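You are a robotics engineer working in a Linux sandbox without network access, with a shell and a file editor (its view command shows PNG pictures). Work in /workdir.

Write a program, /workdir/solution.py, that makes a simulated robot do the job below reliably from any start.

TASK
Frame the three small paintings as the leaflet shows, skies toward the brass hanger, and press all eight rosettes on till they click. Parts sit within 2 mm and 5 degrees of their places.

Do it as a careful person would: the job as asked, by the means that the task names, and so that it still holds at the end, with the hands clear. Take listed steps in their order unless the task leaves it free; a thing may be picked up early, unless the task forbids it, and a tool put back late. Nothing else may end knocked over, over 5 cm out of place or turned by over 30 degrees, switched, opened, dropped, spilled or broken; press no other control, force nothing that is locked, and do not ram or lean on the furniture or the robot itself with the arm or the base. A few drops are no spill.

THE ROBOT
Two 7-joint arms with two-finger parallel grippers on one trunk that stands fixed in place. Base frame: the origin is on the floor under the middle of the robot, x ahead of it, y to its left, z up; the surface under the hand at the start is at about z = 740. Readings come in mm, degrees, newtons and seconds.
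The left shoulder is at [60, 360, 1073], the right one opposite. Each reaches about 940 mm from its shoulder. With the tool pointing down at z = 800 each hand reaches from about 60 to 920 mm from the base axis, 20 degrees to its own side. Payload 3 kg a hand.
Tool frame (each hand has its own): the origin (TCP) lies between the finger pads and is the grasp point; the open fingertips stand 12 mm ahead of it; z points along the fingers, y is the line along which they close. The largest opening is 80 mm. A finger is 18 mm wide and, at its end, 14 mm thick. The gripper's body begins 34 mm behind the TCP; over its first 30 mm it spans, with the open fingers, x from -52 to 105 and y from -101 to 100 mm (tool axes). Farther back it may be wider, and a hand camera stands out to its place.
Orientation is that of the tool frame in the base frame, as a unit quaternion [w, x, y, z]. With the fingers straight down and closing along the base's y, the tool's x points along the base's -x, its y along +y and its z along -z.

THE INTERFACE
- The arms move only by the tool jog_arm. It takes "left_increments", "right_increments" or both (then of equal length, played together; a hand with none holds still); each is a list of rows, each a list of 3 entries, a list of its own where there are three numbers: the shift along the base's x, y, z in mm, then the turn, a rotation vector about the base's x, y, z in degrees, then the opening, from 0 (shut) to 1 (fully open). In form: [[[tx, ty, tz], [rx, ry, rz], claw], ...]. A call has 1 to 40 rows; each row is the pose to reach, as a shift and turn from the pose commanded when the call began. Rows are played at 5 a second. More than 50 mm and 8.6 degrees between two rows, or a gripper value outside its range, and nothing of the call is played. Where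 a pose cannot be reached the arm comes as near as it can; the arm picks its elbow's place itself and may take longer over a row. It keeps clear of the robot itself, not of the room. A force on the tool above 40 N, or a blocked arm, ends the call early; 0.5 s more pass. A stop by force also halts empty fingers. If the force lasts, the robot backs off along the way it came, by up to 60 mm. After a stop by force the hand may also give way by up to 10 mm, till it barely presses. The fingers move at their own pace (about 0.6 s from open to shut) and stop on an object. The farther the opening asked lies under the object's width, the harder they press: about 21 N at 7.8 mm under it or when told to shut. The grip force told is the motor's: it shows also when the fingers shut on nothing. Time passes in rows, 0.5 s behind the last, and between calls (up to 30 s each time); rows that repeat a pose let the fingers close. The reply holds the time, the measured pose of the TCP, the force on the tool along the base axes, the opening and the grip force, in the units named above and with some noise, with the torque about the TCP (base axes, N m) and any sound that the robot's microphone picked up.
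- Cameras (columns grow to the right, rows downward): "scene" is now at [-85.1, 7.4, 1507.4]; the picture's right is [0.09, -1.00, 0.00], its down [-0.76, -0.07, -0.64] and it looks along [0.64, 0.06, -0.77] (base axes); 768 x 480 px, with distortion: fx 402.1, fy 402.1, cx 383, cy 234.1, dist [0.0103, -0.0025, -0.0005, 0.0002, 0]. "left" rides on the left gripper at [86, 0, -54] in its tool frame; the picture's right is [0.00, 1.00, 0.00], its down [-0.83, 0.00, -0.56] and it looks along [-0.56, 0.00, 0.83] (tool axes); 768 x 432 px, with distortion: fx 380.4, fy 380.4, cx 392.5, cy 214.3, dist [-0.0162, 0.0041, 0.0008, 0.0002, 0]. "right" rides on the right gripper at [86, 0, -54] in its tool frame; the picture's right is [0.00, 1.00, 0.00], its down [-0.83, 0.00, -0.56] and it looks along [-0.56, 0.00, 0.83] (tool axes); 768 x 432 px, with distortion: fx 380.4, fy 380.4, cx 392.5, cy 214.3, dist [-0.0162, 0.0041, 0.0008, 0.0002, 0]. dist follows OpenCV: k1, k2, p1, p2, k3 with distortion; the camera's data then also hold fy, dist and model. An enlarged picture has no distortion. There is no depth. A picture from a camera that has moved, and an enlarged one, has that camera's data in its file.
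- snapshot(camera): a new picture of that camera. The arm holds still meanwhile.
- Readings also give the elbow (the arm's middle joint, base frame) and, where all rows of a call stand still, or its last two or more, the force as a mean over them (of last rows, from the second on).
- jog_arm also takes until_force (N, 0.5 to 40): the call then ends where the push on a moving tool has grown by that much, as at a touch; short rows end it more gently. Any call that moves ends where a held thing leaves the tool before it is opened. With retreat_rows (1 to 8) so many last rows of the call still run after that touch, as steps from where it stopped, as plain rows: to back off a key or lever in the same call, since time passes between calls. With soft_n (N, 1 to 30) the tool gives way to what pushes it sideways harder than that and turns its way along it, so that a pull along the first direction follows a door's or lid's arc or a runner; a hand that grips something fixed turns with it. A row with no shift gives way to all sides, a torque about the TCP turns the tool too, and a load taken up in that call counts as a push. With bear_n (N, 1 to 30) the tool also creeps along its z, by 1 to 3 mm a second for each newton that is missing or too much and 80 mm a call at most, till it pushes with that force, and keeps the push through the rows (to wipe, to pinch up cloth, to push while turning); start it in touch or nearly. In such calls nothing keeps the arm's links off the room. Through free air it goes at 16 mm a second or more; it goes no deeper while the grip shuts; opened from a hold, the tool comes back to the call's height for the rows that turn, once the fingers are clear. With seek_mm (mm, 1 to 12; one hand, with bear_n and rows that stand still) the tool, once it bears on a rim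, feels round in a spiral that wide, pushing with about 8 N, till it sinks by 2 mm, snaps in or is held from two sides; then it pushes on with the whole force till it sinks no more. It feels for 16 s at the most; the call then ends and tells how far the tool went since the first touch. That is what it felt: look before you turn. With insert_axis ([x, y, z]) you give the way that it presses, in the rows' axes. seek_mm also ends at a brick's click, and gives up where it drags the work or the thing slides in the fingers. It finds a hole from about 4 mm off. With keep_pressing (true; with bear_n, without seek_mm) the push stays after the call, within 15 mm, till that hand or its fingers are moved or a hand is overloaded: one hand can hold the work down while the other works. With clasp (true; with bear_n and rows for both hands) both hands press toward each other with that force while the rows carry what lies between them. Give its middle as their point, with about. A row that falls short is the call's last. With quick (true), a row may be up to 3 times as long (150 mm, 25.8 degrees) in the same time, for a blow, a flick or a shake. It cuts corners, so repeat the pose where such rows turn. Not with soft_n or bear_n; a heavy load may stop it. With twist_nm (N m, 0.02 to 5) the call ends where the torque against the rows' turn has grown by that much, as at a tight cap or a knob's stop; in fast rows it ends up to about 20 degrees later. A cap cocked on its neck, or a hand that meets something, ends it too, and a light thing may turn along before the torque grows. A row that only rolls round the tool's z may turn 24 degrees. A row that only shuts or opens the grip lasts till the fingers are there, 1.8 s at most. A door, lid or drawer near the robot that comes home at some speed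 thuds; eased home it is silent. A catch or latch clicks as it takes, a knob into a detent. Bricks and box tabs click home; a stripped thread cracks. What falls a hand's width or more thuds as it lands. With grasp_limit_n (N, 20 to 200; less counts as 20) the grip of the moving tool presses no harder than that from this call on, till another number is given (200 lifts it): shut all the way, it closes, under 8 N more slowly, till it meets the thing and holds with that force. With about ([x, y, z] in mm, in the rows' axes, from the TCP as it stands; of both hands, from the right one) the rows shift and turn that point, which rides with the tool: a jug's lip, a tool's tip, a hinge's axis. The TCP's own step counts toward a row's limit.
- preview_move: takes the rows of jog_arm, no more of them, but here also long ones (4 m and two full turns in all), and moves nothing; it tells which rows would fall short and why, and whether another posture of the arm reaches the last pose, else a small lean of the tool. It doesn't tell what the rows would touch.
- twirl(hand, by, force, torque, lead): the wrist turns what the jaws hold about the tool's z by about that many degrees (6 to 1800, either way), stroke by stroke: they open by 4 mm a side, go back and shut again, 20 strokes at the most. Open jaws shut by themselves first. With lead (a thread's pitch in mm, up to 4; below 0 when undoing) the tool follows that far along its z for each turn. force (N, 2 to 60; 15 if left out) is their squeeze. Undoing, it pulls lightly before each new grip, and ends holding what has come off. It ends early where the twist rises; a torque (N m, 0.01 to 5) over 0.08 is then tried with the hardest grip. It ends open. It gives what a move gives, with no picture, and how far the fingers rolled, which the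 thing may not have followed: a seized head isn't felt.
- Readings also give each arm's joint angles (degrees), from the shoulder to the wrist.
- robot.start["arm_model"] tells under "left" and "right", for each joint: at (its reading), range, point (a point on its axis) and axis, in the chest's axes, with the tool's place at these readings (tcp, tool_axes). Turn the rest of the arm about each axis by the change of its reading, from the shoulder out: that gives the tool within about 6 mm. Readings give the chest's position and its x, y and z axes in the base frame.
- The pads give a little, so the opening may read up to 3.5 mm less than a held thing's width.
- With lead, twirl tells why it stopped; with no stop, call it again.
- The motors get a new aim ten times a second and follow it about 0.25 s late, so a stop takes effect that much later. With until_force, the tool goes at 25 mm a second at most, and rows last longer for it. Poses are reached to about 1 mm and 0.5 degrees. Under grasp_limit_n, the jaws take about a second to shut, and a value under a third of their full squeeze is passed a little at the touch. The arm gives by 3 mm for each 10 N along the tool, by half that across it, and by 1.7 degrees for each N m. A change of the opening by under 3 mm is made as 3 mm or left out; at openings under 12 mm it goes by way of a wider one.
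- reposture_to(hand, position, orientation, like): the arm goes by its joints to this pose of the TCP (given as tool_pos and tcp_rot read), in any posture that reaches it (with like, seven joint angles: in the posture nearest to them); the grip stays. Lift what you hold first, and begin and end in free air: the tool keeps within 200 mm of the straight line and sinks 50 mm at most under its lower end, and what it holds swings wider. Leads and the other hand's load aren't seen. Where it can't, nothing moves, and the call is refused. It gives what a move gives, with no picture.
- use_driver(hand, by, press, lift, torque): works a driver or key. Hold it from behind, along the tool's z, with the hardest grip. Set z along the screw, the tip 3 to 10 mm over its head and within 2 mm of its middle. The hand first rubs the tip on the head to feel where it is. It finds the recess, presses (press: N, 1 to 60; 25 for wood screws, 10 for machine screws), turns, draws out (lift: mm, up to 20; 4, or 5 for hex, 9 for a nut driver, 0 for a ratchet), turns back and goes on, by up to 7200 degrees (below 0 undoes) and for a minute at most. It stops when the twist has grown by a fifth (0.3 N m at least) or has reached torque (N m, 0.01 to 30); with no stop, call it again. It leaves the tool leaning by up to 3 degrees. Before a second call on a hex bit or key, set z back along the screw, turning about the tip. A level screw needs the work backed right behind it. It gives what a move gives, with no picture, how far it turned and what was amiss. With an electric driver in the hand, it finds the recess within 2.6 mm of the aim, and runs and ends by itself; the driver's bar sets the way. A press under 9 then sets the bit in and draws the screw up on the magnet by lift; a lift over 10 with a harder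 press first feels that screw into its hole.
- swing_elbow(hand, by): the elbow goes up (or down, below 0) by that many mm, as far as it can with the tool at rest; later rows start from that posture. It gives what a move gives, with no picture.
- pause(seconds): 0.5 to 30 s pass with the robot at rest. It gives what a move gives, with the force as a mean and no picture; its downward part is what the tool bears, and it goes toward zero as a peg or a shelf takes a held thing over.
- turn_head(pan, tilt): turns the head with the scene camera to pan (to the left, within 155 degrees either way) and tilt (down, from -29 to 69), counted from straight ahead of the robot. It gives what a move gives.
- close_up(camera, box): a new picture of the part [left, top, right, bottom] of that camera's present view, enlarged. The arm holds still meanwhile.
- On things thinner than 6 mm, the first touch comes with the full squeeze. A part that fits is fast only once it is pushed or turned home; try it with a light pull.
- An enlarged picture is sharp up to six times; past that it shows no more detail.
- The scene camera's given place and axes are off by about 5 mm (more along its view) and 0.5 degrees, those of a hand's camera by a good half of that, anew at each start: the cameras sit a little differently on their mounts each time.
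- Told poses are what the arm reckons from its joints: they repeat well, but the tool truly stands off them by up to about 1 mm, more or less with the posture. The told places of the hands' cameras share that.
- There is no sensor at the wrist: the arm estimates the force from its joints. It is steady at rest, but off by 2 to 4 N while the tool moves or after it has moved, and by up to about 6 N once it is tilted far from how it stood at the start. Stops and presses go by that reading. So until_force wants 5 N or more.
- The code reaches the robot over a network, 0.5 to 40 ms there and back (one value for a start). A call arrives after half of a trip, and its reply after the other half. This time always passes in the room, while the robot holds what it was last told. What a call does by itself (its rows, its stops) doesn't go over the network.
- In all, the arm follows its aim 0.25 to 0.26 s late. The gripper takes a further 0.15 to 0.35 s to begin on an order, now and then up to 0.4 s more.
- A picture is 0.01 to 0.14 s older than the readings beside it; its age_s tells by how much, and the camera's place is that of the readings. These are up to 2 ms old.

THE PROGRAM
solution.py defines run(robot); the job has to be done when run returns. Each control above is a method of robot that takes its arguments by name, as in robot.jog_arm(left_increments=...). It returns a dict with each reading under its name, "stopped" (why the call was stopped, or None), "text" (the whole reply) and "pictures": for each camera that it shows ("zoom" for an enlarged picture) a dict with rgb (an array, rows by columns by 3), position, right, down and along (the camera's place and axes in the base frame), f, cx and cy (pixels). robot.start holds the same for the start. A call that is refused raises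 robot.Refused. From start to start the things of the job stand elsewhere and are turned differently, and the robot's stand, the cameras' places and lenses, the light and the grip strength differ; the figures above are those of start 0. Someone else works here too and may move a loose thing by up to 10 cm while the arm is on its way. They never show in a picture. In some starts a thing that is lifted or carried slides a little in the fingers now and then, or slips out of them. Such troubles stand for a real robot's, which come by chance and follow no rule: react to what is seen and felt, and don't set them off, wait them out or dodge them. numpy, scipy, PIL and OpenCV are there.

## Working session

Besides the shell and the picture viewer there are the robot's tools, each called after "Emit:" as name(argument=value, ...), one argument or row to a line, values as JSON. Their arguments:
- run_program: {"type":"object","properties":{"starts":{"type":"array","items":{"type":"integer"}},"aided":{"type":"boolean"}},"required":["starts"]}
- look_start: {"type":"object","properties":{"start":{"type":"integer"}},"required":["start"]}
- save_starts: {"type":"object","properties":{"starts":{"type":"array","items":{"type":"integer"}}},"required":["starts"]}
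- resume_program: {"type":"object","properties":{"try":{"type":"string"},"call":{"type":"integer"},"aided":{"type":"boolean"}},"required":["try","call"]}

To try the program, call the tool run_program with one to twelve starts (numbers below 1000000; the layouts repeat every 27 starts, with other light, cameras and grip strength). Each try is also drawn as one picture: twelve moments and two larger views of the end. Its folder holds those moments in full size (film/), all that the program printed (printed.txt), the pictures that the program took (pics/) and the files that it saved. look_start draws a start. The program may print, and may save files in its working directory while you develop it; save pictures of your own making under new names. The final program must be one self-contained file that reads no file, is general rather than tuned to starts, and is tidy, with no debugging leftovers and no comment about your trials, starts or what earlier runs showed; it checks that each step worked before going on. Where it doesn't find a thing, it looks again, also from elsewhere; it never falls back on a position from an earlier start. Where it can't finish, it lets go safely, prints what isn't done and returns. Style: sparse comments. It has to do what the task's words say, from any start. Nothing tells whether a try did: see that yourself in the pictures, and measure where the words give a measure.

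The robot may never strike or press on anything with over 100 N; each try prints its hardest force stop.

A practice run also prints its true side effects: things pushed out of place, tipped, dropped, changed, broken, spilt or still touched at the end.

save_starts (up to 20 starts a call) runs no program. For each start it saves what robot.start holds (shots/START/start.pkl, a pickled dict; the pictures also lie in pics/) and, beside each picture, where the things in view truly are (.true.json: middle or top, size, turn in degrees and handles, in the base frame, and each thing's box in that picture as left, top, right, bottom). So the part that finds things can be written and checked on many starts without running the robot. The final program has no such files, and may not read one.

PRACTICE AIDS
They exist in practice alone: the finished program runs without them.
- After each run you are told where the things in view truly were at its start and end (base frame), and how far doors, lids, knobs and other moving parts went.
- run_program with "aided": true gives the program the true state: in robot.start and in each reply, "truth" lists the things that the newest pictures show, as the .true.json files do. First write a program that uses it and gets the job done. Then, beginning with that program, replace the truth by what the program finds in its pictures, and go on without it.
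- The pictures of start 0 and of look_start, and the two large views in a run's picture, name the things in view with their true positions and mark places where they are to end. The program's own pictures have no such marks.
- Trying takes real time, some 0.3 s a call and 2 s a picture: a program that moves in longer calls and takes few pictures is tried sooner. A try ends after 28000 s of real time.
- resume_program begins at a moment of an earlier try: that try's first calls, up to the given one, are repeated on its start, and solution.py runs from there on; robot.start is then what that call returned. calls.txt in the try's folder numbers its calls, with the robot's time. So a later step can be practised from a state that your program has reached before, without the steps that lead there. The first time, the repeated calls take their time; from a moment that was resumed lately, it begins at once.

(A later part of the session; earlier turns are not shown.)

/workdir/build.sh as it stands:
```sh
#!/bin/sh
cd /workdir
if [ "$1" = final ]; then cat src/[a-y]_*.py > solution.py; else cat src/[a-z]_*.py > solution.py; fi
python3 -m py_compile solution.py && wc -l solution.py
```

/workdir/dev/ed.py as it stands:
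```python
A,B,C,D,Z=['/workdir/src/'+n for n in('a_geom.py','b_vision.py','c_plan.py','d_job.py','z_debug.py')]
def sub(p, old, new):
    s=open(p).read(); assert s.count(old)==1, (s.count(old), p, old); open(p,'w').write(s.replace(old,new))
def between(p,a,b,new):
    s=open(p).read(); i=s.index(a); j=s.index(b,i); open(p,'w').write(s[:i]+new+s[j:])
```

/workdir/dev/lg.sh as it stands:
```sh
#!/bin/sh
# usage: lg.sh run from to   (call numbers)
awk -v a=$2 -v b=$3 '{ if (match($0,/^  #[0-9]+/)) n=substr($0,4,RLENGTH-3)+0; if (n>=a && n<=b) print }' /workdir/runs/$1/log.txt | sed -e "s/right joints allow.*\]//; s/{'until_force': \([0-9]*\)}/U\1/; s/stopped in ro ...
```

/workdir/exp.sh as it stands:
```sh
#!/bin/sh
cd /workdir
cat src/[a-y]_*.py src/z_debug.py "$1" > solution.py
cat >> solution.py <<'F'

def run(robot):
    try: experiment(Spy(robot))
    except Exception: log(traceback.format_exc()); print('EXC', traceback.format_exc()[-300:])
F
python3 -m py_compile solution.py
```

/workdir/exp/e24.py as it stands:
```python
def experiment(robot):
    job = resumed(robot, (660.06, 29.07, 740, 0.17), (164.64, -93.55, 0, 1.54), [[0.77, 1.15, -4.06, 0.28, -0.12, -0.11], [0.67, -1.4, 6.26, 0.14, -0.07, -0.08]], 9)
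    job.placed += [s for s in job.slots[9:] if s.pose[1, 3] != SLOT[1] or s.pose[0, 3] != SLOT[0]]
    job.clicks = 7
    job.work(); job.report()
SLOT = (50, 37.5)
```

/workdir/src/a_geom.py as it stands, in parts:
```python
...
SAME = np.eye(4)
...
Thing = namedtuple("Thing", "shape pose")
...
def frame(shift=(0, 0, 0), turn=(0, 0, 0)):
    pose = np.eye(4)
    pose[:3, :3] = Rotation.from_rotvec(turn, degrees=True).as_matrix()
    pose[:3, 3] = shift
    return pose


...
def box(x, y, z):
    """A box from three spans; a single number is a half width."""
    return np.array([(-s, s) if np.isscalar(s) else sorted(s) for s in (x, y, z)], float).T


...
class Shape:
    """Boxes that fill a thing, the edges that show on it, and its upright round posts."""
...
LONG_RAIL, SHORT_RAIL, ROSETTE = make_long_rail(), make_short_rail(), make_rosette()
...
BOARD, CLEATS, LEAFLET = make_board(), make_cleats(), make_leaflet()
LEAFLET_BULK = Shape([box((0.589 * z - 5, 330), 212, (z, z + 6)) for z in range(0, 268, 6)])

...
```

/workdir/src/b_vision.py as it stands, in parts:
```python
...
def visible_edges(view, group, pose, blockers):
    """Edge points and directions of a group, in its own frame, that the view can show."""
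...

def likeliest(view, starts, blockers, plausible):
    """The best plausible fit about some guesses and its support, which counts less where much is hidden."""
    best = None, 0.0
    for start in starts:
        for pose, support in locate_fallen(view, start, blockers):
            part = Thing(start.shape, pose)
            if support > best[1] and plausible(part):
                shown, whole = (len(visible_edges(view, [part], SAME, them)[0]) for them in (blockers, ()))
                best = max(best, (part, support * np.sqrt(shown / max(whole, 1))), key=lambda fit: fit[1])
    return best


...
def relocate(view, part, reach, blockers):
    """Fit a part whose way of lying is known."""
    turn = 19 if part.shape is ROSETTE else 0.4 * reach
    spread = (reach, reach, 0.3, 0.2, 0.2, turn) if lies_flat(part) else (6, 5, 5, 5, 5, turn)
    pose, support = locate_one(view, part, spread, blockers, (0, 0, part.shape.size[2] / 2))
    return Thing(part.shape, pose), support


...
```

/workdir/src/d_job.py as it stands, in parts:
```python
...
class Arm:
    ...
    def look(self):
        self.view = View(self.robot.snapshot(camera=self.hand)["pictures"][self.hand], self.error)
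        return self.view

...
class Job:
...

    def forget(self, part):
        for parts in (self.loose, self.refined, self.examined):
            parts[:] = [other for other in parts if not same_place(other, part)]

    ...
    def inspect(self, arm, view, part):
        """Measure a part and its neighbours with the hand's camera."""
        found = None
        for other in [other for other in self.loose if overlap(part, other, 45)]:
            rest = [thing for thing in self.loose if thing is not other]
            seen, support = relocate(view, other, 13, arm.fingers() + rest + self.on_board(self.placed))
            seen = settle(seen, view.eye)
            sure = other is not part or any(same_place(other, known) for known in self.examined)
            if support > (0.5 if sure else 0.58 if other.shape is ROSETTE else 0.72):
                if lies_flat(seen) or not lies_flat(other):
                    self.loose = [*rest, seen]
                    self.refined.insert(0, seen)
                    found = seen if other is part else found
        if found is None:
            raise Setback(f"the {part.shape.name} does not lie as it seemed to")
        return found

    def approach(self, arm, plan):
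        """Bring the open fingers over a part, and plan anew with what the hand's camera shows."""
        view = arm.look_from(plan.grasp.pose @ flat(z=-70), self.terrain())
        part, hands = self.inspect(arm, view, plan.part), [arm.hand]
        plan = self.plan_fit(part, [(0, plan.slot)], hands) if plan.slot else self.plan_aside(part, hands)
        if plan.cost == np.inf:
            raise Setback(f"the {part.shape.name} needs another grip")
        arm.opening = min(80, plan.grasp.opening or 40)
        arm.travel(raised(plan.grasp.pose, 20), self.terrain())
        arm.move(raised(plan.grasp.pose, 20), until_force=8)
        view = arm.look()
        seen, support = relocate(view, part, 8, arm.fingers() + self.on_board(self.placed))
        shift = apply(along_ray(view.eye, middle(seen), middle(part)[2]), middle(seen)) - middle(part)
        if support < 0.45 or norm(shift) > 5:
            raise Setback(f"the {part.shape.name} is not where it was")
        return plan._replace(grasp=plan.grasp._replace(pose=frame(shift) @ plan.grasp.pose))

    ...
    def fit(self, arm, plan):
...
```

View /workdir/tmp/a.png

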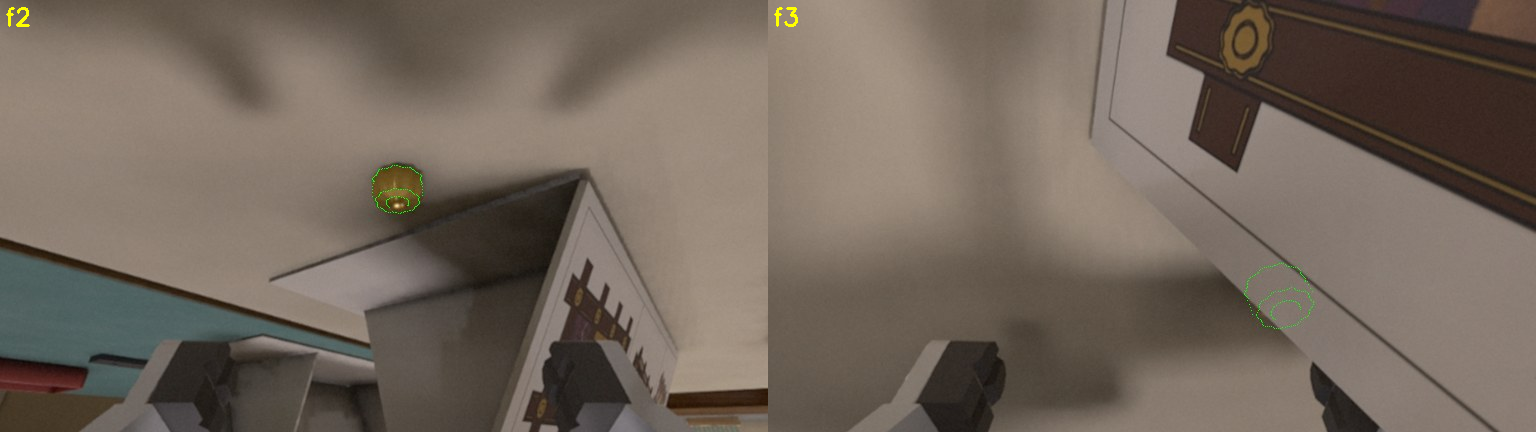

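```bash
cd /workdir; cat > tmp/p.py <<'E'
import sys; sys.path.insert(0,'dev')
from ed import *
sub(B, '''def likeliest(''', '''def share_shown(view, part, blockers):
    shown, whole = (len(visible_edges(view, [part], SAME, them)[0]) for them in (blockers, ()))
    return shown / max(whole, 1)


def likeliest(''')
sub(B, '''                shown, whole = (len(visible_edges(view, [part], SAME, them)[0]) for them in (blockers, ()))
                best = max(best, (part, support * np.sqrt(shown / max(whole, 1))), key=lambda fit: fit[1])
''', '''                best = max(best, (part, support * share_shown(view, part, blockers) ** 0.5), key=lambda fit: fit[1])
''')
sub(A, '''LEAFLET_BULK = Shape(''', '''LEAFLET_CARD = Thing(Shape([box((0, 4), 211, (0, 299))]), frame((0, 0, 3), (0, 30.5, 0)))
LEAFLET_BULK = Shape(''')
sub(D, '''    def forget(self, part):''', '''    def is_hidden(self, part, view):
        return share_shown(view, part, [LEAFLET_CARD._replace(pose=self.leaflet @ LEAFLET_CARD.pose)]) < 0.7

    def forget(self, part):''')
sub(D, '''            if support > (0.5 if sure else 0.58 if other.shape is ROSETTE else 0.72):
''', '''            if self.is_hidden(other, view):
                found = other if other is part and sure else found
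            elif support > (0.5 if sure else 0.58 if other.shape is ROSETTE else 0.72):
''')
sub(D, '''        view = arm.look()
        seen, support = relocate(view, part, 8,''', '''        view = arm.look()
        if self.is_hidden(part, view):
            return plan
        seen, support = relocate(view, part, 8,''')
E
python3 tmp/p.py; cat exp/base.py exp/e24.py > exp/tmp.py; ./exp.sh exp/tmp.py
```

```text
(no output)
```

Emit:
resume_program(
  try="023_start17",
  call=557,
  aided=true,
)

```text
start 17: the program ran to its end; ended at 972 s after 59 calls; force stops 0; side effects: none; picture: runs/027_start17/film.png
truly, at the start (base frame, mm): small hill painting middle [501.0, -44.0, 744.0], turned -31.0 degrees; small field painting middle [570.0, -432.0, 744.0], turned 100.0 degrees; small moor painting middle [466.0, -229.0, 744.0], turned -65.0 degrees; long frame rail middle [591.0, 417.0, 749.0], turned 95.0 degrees; long frame rail middle [482.0, 274.0, 749.0], turned -79.0 degrees; short frame rail middle [792.0, 238.0, 749.0], turned 6.0 degrees; short frame rail middle [797.0, 327.0, 749.0], turned 172.0 degrees; short frame rail middle [784.0, 489.0, 749.0], turned 160.0 degrees; short frame rail middle [724.0, 399.0, 749.0], turned -5.0 degrees; brass rosette middle [559.0, 43.0, 747.0], turned -108.0 degrees; brass rosette middle [664.0, -189.0, 747.0], turned -102.0 degrees; brass rosette middle [698.0, -266.0, 747.0], turned 158.0 degrees; brass rosette middle [575.0, -245.0, 747.0], turned -110.0 degrees; brass rosette middle [684.0, -341.0, 747.0], turned 160.0 degrees; brass rosette middle [691.0, -142.0, 747.0], turned -120.0 degrees; brass rosette middle [892.0, -308.0, 747.0], turned 42.0 degrees
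truly, at the end (base frame, mm): small hill painting middle [660.0, 105.0, 750.0], turned -90.0 degrees; small field painting middle [660.0, 29.0, 750.0], turned -90.0 degrees; small moor painting middle [660.0, -45.0, 750.0], turned -90.0 degrees; long frame rail middle [710.0, 30.0, 758.0], turned 90.0 degrees; long frame rail middle [610.0, 30.0, 758.0], turned -90.0 degrees; short frame rail middle [660.0, -8.0, 758.0], turned 0.0 degrees; short frame rail middle [660.0, 67.0, 758.0], turned 180.0 degrees; short frame rail middle [660.0, 142.0, 758.0], turned 180.0 degrees; short frame rail middle [660.0, -83.0, 758.0], turned 0.0 degrees; brass rosette middle [710.0, 142.0, 774.0], turned 130.0 degrees; brass rosette middle [610.0, -83.0, 774.0], turned -128.0 degrees; brass rosette middle [610.0, -8.0, 774.0], turned 160.0 degrees; brass rosette middle [710.0, -83.0, 774.0], turned -93.0 degrees; brass rosette middle [610.0, 67.0, 774.0], turned 179.0 degrees; brass rosette middle [610.0, 142.0, 774.0], turned 162.0 degrees; brass rosette middle [710.0, 67.0, 774.0], turned 35.0 degrees
The frame is assembled.
```

```bash
cd /workdir; grep -E "^choose|^approach" runs/027_start17/log.txt | cut -c1-200; sh dev/lg.sh 027_start17 12 17 150; ./build.sh
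```

```text
choose SET_ASIDE rosette at [ 892.  -307.   746.7    0. ] tip 0 foot 0.0 -> [530.  25.] cost 11.6 right tool [ 894.27 -308.65  760.18   54.  ] open 28 grip [ 0.   20.18 25.  ] (0.5s)
approach DRAG rosette at [ 892.59 -308.68  746.7   -11.2 ] tip 0 foot 0.0 -> [-79.37 -42.42] cost 22.5 right tool [ 852.5  -316.76  760.57  -77.52] open 80 grip [  4.12  -1.32 -77.44] (11.8s)
choose FIT rosette at [ 878.08 -318.84  746.7   -11.84] tip 0 foot 0.0 -> [50.  37.5] cost 4.7 right tool [ 878.08 -318.84  757.68   42.16] open 36 grip [ 0.   17.68 25.  ] (0.3s)
approach FIT rosette at [ 879.15 -317.49  746.7   -11.46] tip 0 foot 0.0 -> [50.  37.5] cost 5.7 right tool [ 879.45 -317.29  757.68   42.54] open 36 grip [ 0.   17.68 25.  ] (7.6s)
 #13 jog_ r n3 [ 0.1 -0.24 0.43] -> [852.5, -317.2, 780.9] w 80.0 F [-0.2, 0.7, 0.9] t 884.9 
 #14 jog_ r n2 [ -0. 0.44 -13.33] U7 -> [852.3, -316.0, 768.5] w 80.0 F [1.0, 0.9, 1.1] t 886.1 
 #15 jog_ r n8 [ 0. 0. -12.] U6 -> [853.8, -316.0, 762.9] w 80.0 F [0.2, 1.1, 1.1] t 888.1 TOUCH
 #16 jog_ r n21 [-79.37 -42.42 -2.5 ] U18 -> [773.7, -358.7, 759.6] w 80.0 F [-0.1, 0.4, 0.8] t 892.8 
 #17 jog_ r n2 [-0.73 -0.28 19.2 ] -> [772.9, -358.7, 778.7] w 80.0 F [0.6, 0.5, -0.1] t 893.7 
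1788 solution.py
```

Emit:
run_program(
  starts=[19,20,21,23,24,25,26],
  aided=true,
)

```text
start 19: the program ran to its end; ended at 902 s after 598 calls; force stops 0; side effects: none; picture: runs/028_start19/film.png
truly, at the start (base frame, mm): small hill painting middle [627.0, -221.0, 744.0], turned 175.0 degrees; small field painting middle [722.0, -188.0, 744.0], turned 23.0 degrees; small moor painting middle [590.0, -325.0, 744.0], turned 93.0 degrees; long frame rail middle [518.0, 139.0, 749.0], turned -85.0 degrees; long frame rail middle [596.0, 385.0, 749.0], turned -84.0 degrees; short frame rail middle [730.0, 199.0, 749.0], turned 11.0 degrees; short frame rail middle [782.0, 489.0, 749.0], turned -25.0 degrees; short frame rail middle [853.0, 269.0, 749.0], turned -6.0 degrees; short frame rail middle [872.0, 380.0, 749.0], turned 13.0 degrees; brass rosette middle [791.0, 50.0, 747.0], turned -11.0 degrees; brass rosette middle [690.0, -371.0, 747.0], turned 67.0 degrees; brass rosette middle [391.0, -342.0, 747.0], turned 129.0 degrees; brass rosette middle [754.0, -293.0, 747.0], turned 123.0 degrees; brass rosette middle [560.0, -80.0, 747.0], turned -58.0 degrees; brass rosette middle [794.0, -113.0, 747.0], turned 60.0 degrees; brass rosette middle [500.0, -133.0, 747.0], turned -44.0 degrees
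truly, at the end (base frame, mm): small hill painting middle [659.0, 105.0, 750.0], turned -90.0 degrees; small field painting middle [659.0, 30.0, 750.0], turned -90.0 degrees; small moor painting middle [660.0, -45.0, 750.0], turned -90.0 degrees; long frame rail middle [710.0, 30.0, 758.0], turned -90.0 degrees; long frame rail middle [610.0, 30.0, 758.0], turned -90.0 degrees; short frame rail middle [660.0, -7.0, 758.0], turned -180.0 degrees; short frame rail middle [660.0, -83.0, 758.0], turned 0.0 degrees; short frame rail middle [659.0, 67.0, 758.0], turned 0.0 degrees; short frame rail middle [659.0, 143.0, 758.0], turned 0.0 degrees; brass rosette middle [710.0, -83.0, 774.0], turned -37.0 degrees; brass rosette middle [710.0, -8.0, 774.0], turned 53.0 degrees; brass rosette middle [610.0, 67.0, 774.0], turned 143.0 degrees; brass rosette middle [610.0, -8.0, 774.0], turned 126.0 degrees; brass rosette middle [610.0, 142.0, 774.0], turned -18.0 degrees; brass rosette middle [710.0, 67.0, 774.0], turned 55.0 degrees; brass rosette middle [710.0, 142.0, 774.0], turned -22.0 degrees
The frame is assembled.

start 20: the program ran to its end; ended at 855 s after 564 calls; force stops 0; side effects: none; picture: runs/028_start20/film.png
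truly, at the start (base frame, mm): small hill painting middle [651.0, -127.0, 744.0], turned 172.0 degrees; small field painting middle [595.0, -330.0, 744.0], turned -123.0 degrees; small moor painting middle [592.0, -18.0, 744.0], turned -86.0 degrees; long frame rail middle [554.0, 533.0, 749.0], turned -89.0 degrees; long frame rail middle [622.0, 541.0, 749.0], turned -90.0 degrees; short frame rail middle [765.0, 631.0, 749.0], turned 18.0 degrees; short frame rail middle [807.0, 363.0, 749.0], turned 93.0 degrees; short frame rail middle [369.0, 435.0, 749.0], turned -103.0 degrees; short frame rail middle [835.0, 512.0, 749.0], turned -20.0 degrees; brass rosette middle [561.0, 74.0, 747.0], turned 23.0 degrees; brass rosette middle [788.0, -302.0, 747.0], turned -164.0 degrees; brass rosette middle [672.0, -8.0, 747.0], turned -43.0 degrees; brass rosette middle [639.0, -225.0, 747.0], turned -79.0 degrees; brass rosette middle [428.0, 153.0, 747.0], turned -87.0 degrees; brass rosette middle [787.0, -207.0, 747.0], turned -116.0 degrees; brass rosette middle [784.0, -146.0, 747.0], turned 108.0 degrees
truly, at the end (base frame, mm): small hill painting middle [660.0, 256.0, 750.0], turned -90.0 degrees; small field painting middle [660.0, 181.0, 750.0], turned -90.0 degrees; small moor painting middle [660.0, 106.0, 750.0], turned -90.0 degrees; long frame rail middle [710.0, 181.0, 758.0], turned -90.0 degrees; long frame rail middle [610.0, 181.0, 758.0], turned -90.0 degrees; short frame rail middle [660.0, 143.0, 758.0], turned 0.0 degrees; short frame rail middle [660.0, 293.0, 758.0], turned 180.0 degrees; short frame rail middle [660.0, 68.0, 758.0], turned 0.0 degrees; short frame rail middle [660.0, 218.0, 758.0], turned 0.0 degrees; brass rosette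 middle [710.0, 293.0, 774.0], turned 20.0 degrees; brass rosette middle [610.0, 143.0, 774.0], turned -143.0 degrees; brass rosette middle [610.0, 218.0, 774.0], turned -17.0 degrees; brass rosette middle [710.0, 68.0, 774.0], turned -88.0 degrees; brass rosette middle [610.0, 293.0, 774.0], turned -90.0 degrees; brass rosette middle [710.0, 143.0, 774.0], turned -57.0 degrees; brass rosette middle [610.0, 68.0, 774.0], turned 145.0 degrees
The frame is assembled.

start 21: the program ran to its end; ended at 893 s after 587 calls; force stops 0; side effects: none; picture: runs/028_start21/film.png
truly, at the start (base frame, mm): small hill painting middle [502.0, 115.0, 744.0], turned -35.0 degrees; small field painting middle [595.0, -269.0, 744.0], turned 8.0 degrees; small moor painting middle [640.0, -139.0, 744.0], turned 105.0 degrees; long frame rail middle [563.0, 339.0, 749.0], turned -113.0 degrees; long frame rail middle [859.0, 404.0, 749.0], turned 177.0 degrees; short frame rail middle [732.0, 282.0, 749.0], turned 171.0 degrees; short frame rail middle [734.0, 348.0, 749.0], turned -3.0 degrees; short frame rail middle [818.0, 541.0, 749.0], turned 4.0 degrees; short frame rail middle [901.0, 473.0, 749.0], turned -8.0 degrees; brass rosette middle [588.0, 143.0, 747.0], turned 113.0 degrees; brass rosette middle [627.0, -439.0, 747.0], turned 154.0 degrees; brass rosette middle [609.0, 28.0, 747.0], turned 51.0 degrees; brass rosette middle [812.0, -378.0, 747.0], turned -94.0 degrees; brass rosette middle [834.0, -59.0, 747.0], turned -150.0 degrees; brass rosette middle [666.0, -354.0, 747.0], turned 123.0 degrees; brass rosette middle [827.0, -167.0, 747.0], turned -12.0 degrees
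truly, at the end (base frame, mm): small hill painting middle [710.0, 155.0, 750.0], turned -90.0 degrees; small field painting middle [710.0, 80.0, 750.0], turned -90.0 degrees; small moor painting middle [711.0, 5.0, 750.0], turned -90.0 degrees; long frame rail middle [760.0, 80.0, 758.0], turned -90.0 degrees; long frame rail middle [660.0, 80.0, 758.0], turned 90.0 degrees; short frame rail middle [711.0, -33.0, 758.0], turned -180.0 degrees; short frame rail middle [710.0, 42.0, 758.0], turned 0.0 degrees; short frame rail middle [710.0, 117.0, 758.0], turned 0.0 degrees; short frame rail middle [709.0, 192.0, 758.0], turned 0.0 degrees; brass rosette middle [760.0, 193.0, 774.0], turned 128.0 degrees; brass rosette middle [660.0, 42.0, 774.0], turned 161.0 degrees; brass rosette middle [660.0, 192.0, 774.0], turned 58.0 degrees; brass rosette middle [660.0, -33.0, 774.0], turned -90.0 degrees; brass rosette middle [760.0, 43.0, 774.0], turned -142.0 degrees; brass rosette middle [760.0, -32.0, 774.0], turned 112.0 degrees; brass rosette middle [660.0, 117.0, 774.0], turned 6.0 degrees
The frame is assembled.

start 23: the program ran to its end; ended at 825 s after 556 calls; force stops 0; side effects: none; picture: runs/028_start23/film.png
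truly, at the start (base frame, mm): small hill painting middle [704.0, -231.0, 744.0], turned -72.0 degrees; small field painting middle [796.0, -70.0, 744.0], turned 2.0 degrees; small moor painting middle [461.0, -264.0, 744.0], turned -60.0 degrees; long frame rail middle [554.0, 452.0, 749.0], turned -91.0 degrees; long frame rail middle [451.0, 297.0, 749.0], turned 108.0 degrees; short frame rail middle [725.0, 322.0, 749.0], turned -10.0 degrees; short frame rail middle [672.0, 436.0, 749.0], turned -21.0 degrees; short frame rail middle [798.0, 574.0, 749.0], turned -33.0 degrees; short frame rail middle [867.0, 444.0, 749.0], turned -156.0 degrees; brass rosette middle [525.0, -67.0, 747.0], turned -117.0 degrees; brass rosette middle [611.0, -211.0, 747.0], turned -177.0 degrees; brass rosette middle [532.0, 14.0, 747.0], turned 134.0 degrees; brass rosette middle [790.0, -305.0, 747.0], turned 102.0 degrees; brass rosette middle [795.0, 115.0, 747.0], turned 45.0 degrees; brass rosette middle [687.0, -142.0, 747.0], turned -167.0 degrees; brass rosette middle [637.0, -44.0, 747.0], turned -31.0 degrees
truly, at the end (base frame, mm): small hill painting middle [660.0, 205.0, 750.0], turned -90.0 degrees; small field painting middle [661.0, 130.0, 750.0], turned -90.0 degrees; small moor painting middle [660.0, 55.0, 750.0], turned -90.0 degrees; long frame rail middle [610.0, 130.0, 758.0], turned -90.0 degrees; long frame rail middle [710.0, 130.0, 758.0], turned 90.0 degrees; short frame rail middle [660.0, 93.0, 758.0], turned 0.0 degrees; short frame rail middle [661.0, 18.0, 758.0], turned 0.0 degrees; short frame rail middle [660.0, 168.0, 758.0], turned 0.0 degrees; short frame rail middle [661.0, 243.0, 758.0], turned 180.0 degrees; brass rosette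 middle [610.0, 243.0, 774.0], turned -128.0 degrees; brass rosette middle [710.0, 18.0, 774.0], turned -162.0 degrees; brass rosette middle [710.0, 243.0, 774.0], turned 163.0 degrees; brass rosette middle [610.0, 18.0, 774.0], turned 129.0 degrees; brass rosette middle [610.0, 168.0, 774.0], turned 51.0 degrees; brass rosette middle [610.0, 93.0, 774.0], turned -143.0 degrees; brass rosette middle [710.0, 168.0, 774.0], turned 17.0 degrees
The frame is assembled.

start 24: the program ran to its end; ended at 905 s after 618 calls; force stops 0; side effects: none; picture: runs/028_start24/film.png
truly, at the start (base frame, mm): small hill painting middle [615.0, -156.0, 744.0], turned 23.0 degrees; small field painting middle [743.0, -381.0, 744.0], turned -26.0 degrees; small moor painting middle [780.0, -241.0, 744.0], turned -123.0 degrees; long frame rail middle [501.0, 513.0, 749.0], turned -117.0 degrees; long frame rail middle [613.0, 455.0, 749.0], turned -90.0 degrees; short frame rail middle [568.0, 111.0, 749.0], turned 91.0 degrees; short frame rail middle [401.0, 237.0, 749.0], turned 86.0 degrees; short frame rail middle [745.0, 339.0, 749.0], turned -16.0 degrees; short frame rail middle [802.0, 503.0, 749.0], turned -154.0 degrees; brass rosette middle [659.0, -314.0, 747.0], turned 56.0 degrees; brass rosette middle [525.0, 42.0, 747.0], turned -144.0 degrees; brass rosette middle [563.0, -13.0, 747.0], turned -112.0 degrees; brass rosette middle [366.0, -135.0, 747.0], turned 134.0 degrees; brass rosette middle [747.0, -111.0, 747.0], turned 114.0 degrees; brass rosette middle [779.0, 57.0, 747.0], turned 6.0 degrees; brass rosette middle [591.0, -276.0, 747.0], turned -32.0 degrees
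truly, at the end (base frame, mm): small hill painting middle [660.0, 205.0, 750.0], turned -90.0 degrees; small field painting middle [660.0, 130.0, 750.0], turned -89.0 degrees; small moor painting middle [661.0, 55.0, 750.0], turned -90.0 degrees; long frame rail middle [610.0, 130.0, 758.0], turned 90.0 degrees; long frame rail middle [710.0, 131.0, 758.0], turned -90.0 degrees; short frame rail middle [660.0, 18.0, 758.0], turned -180.0 degrees; short frame rail middle [660.0, 93.0, 758.0], turned -180.0 degrees; short frame rail middle [660.0, 243.0, 758.0], turned 0.0 degrees; short frame rail middle [660.0, 168.0, 758.0], turned -180.0 degrees; brass rosette middle [610.0, 18.0, 774.0], turned 55.0 degrees; brass rosette middle [610.0, 243.0, 774.0], turned -162.0 degrees; brass rosette middle [710.0, 243.0, 774.0], turned -90.0 degrees; brass rosette middle [710.0, 168.0, 774.0], turned 160.0 degrees; brass rosette middle [710.0, 18.0, 774.0], turned 128.0 degrees; brass rosette middle [610.0, 168.0, 774.0], turned 19.0 degrees; brass rosette middle [610.0, 93.0, 774.0], turned 2.0 degrees
The frame is assembled.

start 25: the program ran to its end; ended at 914 s after 597 calls; force stops 0; side effects: none; picture: runs/028_start25/film.png
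truly, at the start (base frame, mm): small hill painting middle [368.0, -320.0, 744.0], turned -4.0 degrees; small field painting middle [553.0, -486.0, 744.0], turned -171.0 degrees; small moor painting middle [739.0, -355.0, 744.0], turned -152.0 degrees; long frame rail middle [552.0, 288.0, 749.0], turned -91.0 degrees; long frame rail middle [600.0, 239.0, 749.0], turned -90.0 degrees; short frame rail middle [715.0, 150.0, 749.0], turned 0.0 degrees; short frame rail middle [393.0, 215.0, 749.0], turned -83.0 degrees; short frame rail middle [801.0, 229.0, 749.0], turned -1.0 degrees; short frame rail middle [782.0, 362.0, 749.0], turned 47.0 degrees; brass rosette middle [649.0, -224.0, 747.0], turned 104.0 degrees; brass rosette middle [469.0, -175.0, 747.0], turned 3.0 degrees; brass rosette middle [584.0, -298.0, 747.0], turned 10.0 degrees; brass rosette middle [808.0, -224.0, 747.0], turned -156.0 degrees; brass rosette middle [460.0, -121.0, 747.0], turned -11.0 degrees; brass rosette middle [814.0, -494.0, 747.0], turned 178.0 degrees; brass rosette middle [526.0, -357.0, 747.0], turned 115.0 degrees
truly, at the end (base frame, mm): small hill painting middle [660.0, 5.0, 750.0], turned -90.0 degrees; small field painting middle [660.0, -70.0, 750.0], turned -90.0 degrees; small moor painting middle [660.0, -145.0, 750.0], turned -89.0 degrees; long frame rail middle [710.0, -70.0, 758.0], turned -90.0 degrees; long frame rail middle [610.0, -70.0, 758.0], turned -90.0 degrees; short frame rail middle [660.0, -33.0, 758.0], turned 0.0 degrees; short frame rail middle [660.0, -108.0, 758.0], turned 0.0 degrees; short frame rail middle [660.0, 42.0, 758.0], turned 0.0 degrees; short frame rail middle [661.0, -183.0, 758.0], turned 0.0 degrees; brass rosette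 middle [710.0, 43.0, 774.0], turned 94.0 degrees; brass rosette middle [710.0, -32.0, 774.0], turned -18.0 degrees; brass rosette middle [710.0, -107.0, 774.0], turned 22.0 degrees; brass rosette middle [711.0, -182.0, 774.0], turned -161.0 degrees; brass rosette middle [610.0, -108.0, 774.0], turned -19.0 degrees; brass rosette middle [611.0, -183.0, 774.0], turned 161.0 degrees; brass rosette middle [610.0, -33.0, 774.0], turned 126.0 degrees
125 the rosette slipped out of the fingers
558 the rosette slipped out of the fingers
The frame is assembled.

start 26: the program ran to its end; ended at 942 s after 604 calls; force stops 0; side effects: none; picture: runs/028_start26/film.png
truly, at the start (base frame, mm): small hill painting middle [648.0, -353.0, 744.0], turned 22.0 degrees; small field painting middle [472.0, -239.0, 744.0], turned -29.0 degrees; small moor painting middle [455.0, -27.0, 744.0], turned 3.0 degrees; long frame rail middle [479.0, 342.0, 749.0], turned -94.0 degrees; long frame rail middle [596.0, 310.0, 749.0], turned -82.0 degrees; short frame rail middle [735.0, 296.0, 749.0], turned -23.0 degrees; short frame rail middle [760.0, 397.0, 749.0], turned 1.0 degrees; short frame rail middle [819.0, 561.0, 749.0], turned 170.0 degrees; short frame rail middle [754.0, 470.0, 749.0], turned 15.0 degrees; brass rosette middle [815.0, -183.0, 747.0], turned 180.0 degrees; brass rosette middle [873.0, -283.0, 747.0], turned -107.0 degrees; brass rosette middle [568.0, -211.0, 747.0], turned -99.0 degrees; brass rosette middle [666.0, -161.0, 747.0], turned 78.0 degrees; brass rosette middle [496.0, 54.0, 747.0], turned -129.0 degrees; brass rosette middle [612.0, -9.0, 747.0], turned -123.0 degrees; brass rosette middle [610.0, -97.0, 747.0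], turned -37.0 degrees
truly, at the end (base frame, mm): small hill painting middle [709.0, 155.0, 750.0], turned -90.0 degrees; small field painting middle [709.0, 80.0, 750.0], turned -90.0 degrees; small moor painting middle [710.0, 5.0, 750.0], turned -90.0 degrees; long frame rail middle [659.0, 80.0, 758.0], turned -90.0 degrees; long frame rail middle [760.0, 80.0, 758.0], turned -90.0 degrees; short frame rail middle [709.0, 117.0, 758.0], turned 0.0 degrees; short frame rail middle [709.0, 42.0, 758.0], turned 0.0 degrees; short frame rail middle [709.0, 193.0, 758.0], turned -180.0 degrees; short frame rail middle [710.0, -33.0, 758.0], turned 0.0 degrees; brass rosette middle [760.0, -32.0, 774.0], turned 160.0 degrees; brass rosette middle [759.0, 118.0, 774.0], turned -90.0 degrees; brass rosette middle [759.0, 43.0, 774.0], turned -54.0 degrees; brass rosette middle [659.0, 43.0, 774.0], turned 53.0 degrees; brass rosette middle [659.0, 193.0, 774.0], turned -124.0 degrees; brass rosette middle [759.0, 193.0, 774.0], turned -126.0 degrees; brass rosette middle [659.0, 118.0, 774.0], turned -23.0 degrees
240 the short rail is not where it was
The frame is assembled.
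```

```bash
cd /workdir; cat dev/st.py | head -30; python3 dev/st.py 028; sh dev/lg.sh 028_start26 232 241 220 | grep -v n26
```

```text
import sys,glob,re,collections,numpy as np
Q=collections.defaultdict(list); D=collections.defaultdict(list)
for f in sorted(sum([glob.glob(f'/workdir/runs/{p}_*/log.txt') for p in sys.argv[1:]],[])):
    t=open(f).read()
    print(f.split('/')[-2],'snaps',t.count('heard: snap'),'U28',t.count("'until_force': 28"),'aside',len(re.findall(r'^approach.*ASIDE',t,re.M)),'drag',len(re.findall(r'^approach.*DRAG',t,re.M)),'sights',t.count('\nsight'),'heard',set(re.findall(r'heard: ([a-z ,]+)',t)), t.strip().split('\n')[-1])
    for m in re.finditer(r'fit\d+ (\w+) ([a-z ]+) q ([\d.]+) d \[([^\]]*)\]',t):
        k=(m[1],m[2].split()[-1] if 'painting' in m[2] else m[2]); Q[k].append(float(m[3])); D[k].append(np.fromstring(m[4],sep=' '))
np.set_printoptions(precision=2,suppress=True,linewidth=200)
for k in sorted(Q):
    q=np.array(Q[k]); 
    print('%-14s %-11s n%4d'%(*k,len(q)),np.percentile(q[q>0],[0,3,10,50,90]), np.percentile(np.abs(D[k]),100,axis=0) if k[0] in('check',) else '')
028_start19 snaps 8 U28 8 aside 2 drag 0 sights 50 heard {'snap'} END 863s calls 598
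028_start20 snaps 8 U28 8 aside 1 drag 0 sights 48 heard {'snap'} END 849s calls 564
028_start21 snaps 8 U28 9 aside 1 drag 0 sights 49 heard {'snap'} END 857s calls 587
028_start23 snaps 8 U28 9 aside 0 drag 0 sights 51 heard {'snap'} END 836s calls 556
028_start24 snaps 8 U28 8 aside 1 drag 0 sights 62 heard {'snap'} END 923s calls 618
028_start25 snaps 8 U28 8 aside 2 drag 0 sights 45 heard {'snap'} END 876s calls 597
028_start26 snaps 8 U28 7 aside 2 drag 0 sights 47 heard {'snap'} END 883s calls 604
approach       long rail   n  14 [0.85 0.87 0.9  0.94 0.97] 
approach       painting    n  21 [0.67 0.69 0.78 0.91 0.96] 
approach       rosette     n  65 [0.67 0.73 0.78 0.85 0.92] 
approach       short rail  n  30 [0.03 0.73 0.89 0.96 0.99] 
calibrate_hand board       n  42 [0.85 0.85 0.86 0.9  0.92] 
calibrate_head board       n   7 [0.82 0.82 0.83 0.85 0.87] 
check          long rail   n  14 [0.78 0.78 0.79 0.84 0.9 ] [0.26 0.07 0.33 0.21 0.13 0.09]
check          painting    n  21 [0.67 0.7  0.72 0.8  0.87] [1.51 0.63 1.08 0.38 1.03 0.57]
check          short rail  n  28 [0.7  0.73 0.78 0.86 0.91] [1.02 0.31 0.71 0.86 0.7  0.36]
find_board     board       n  28 [0.3  0.31 0.34 0.84 0.87] 
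find_leaflet   leaflet     n  84 [0.25 0.27 0.31 0.58 0.94] 
inspect        long rail   n  18 [0.84 0.84 0.85 0.9  0.94] 
inspect        painting    n  25 [0.75 0.77 0.79 0.92 0.97] 
inspect        rosette     n  85 [0.68 0.74 0.77 0.84 0.9 ] 
inspect        short rail  n  47 [0.68 0.72 0.83 0.95 0.99] 
measure_board  board       n 415 [0.55 0.61 0.71 0.82 0.89] 
measure_load   long rail   n  70 [0.47 0.76 0.85 0.91 0.94] 
measure_load   painting    n 126 [0.07 0.34 0.53 0.84 0.95] 
measure_load   rosette     n 377 [0.05 0.18 0.51 0.73 0.8 ] 
measure_load   short rail  n 122 [0.25 0.35 0.7  0.88 0.95] 
 #233 jog_ l n9 [-87.5 147.3 33.8] -> [350.0, 650.0, 999.8] w 79.8 F [0.5, -1.1, 0.5] t 378.6 
survey 11 loose of 11, 0 examined (6.4s)
choose FIT short rail at [753.68 471.7 749. 15.08] tip 0 foot 0.0 -> [ 0. -112.5] cost -0.9 left tool [742.09 468.58 760.5 15.08] open 40 grip [-12. 20.5 0. ] (1.1s)
 #236 jog_ l n24 [ 392.09 -181.42 -169.3 ] -> [741.7, 468.1, 830.0] w 79.8 F [-0.8, 0.9, 1.1] t 385.7 
 fit117 inspect short rail q 0.95 d [ 0.03 -0.43 0.19 0.01 -0.04 -0.04] at [753.82 471.3 740.19 15.03] truth [754.0, 470.0, 749.0] yaw 15.0 tilt 0 z [740.0, 758.0]
 fit118 inspect short rail q 0.76 d [ 2.08 -0.04 -0.03 -0.02 0.06 -0.07] at [818.6 564.36 739.97 170.2 ] truth [819.0, 561.0, 749.0] yaw 170.0 tilt 0 z [740.0, 758.0]
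 #238 jog_ l n5 [ 0.62 0.11 -49.5 ] -> [742.5, 468.8, 781.1] w 39.8 F [-0.2, 0.9, 0.0] t 388.2 
 #239 jog_ l n2 [-0.18 -0.59 -0.6 ] U8 -> [742.4, 468.7, 779.9] w 39.8 F [0.6, 0.3, 0.2] t 389.1 
 fit119 approach short rail q 0.03 d [-1.27 1.31 0. -0. 0.06 0.27] at [752.34 472.26 740. 15.3 ] truth [768.0, 385.0, 749.0] yaw 6.0 tilt 0 z [740.0, 758.0]
SETBACK the short rail is not where it was
 #241 jog_ l n4 [ 0.08 0.49 79.5 ] -> [742.9, 469.3, 860.0] w 39.8 F [0.7, 0.1, 1.2] t 390.6 
```

```bash
cd /workdir && ls && wc -l src/* && cat build.sh
```

```text
__pycache__
build.sh
dev
exp
exp.sh
pics
runs
shots
solution.py
src
start0
tmp
  282 src/a_geom.py
  378 src/b_vision.py
  332 src/c_plan.py
  707 src/d_job.py
   89 src/z_debug.py
 1788 total
#!/bin/sh
cd /workdir
if [ "$1" = final ]; then cat src/[a-y]_*.py > solution.py; else cat src/[a-z]_*.py > solution.py; fi
python3 -m py_compile solution.py && wc -l solution.py
```

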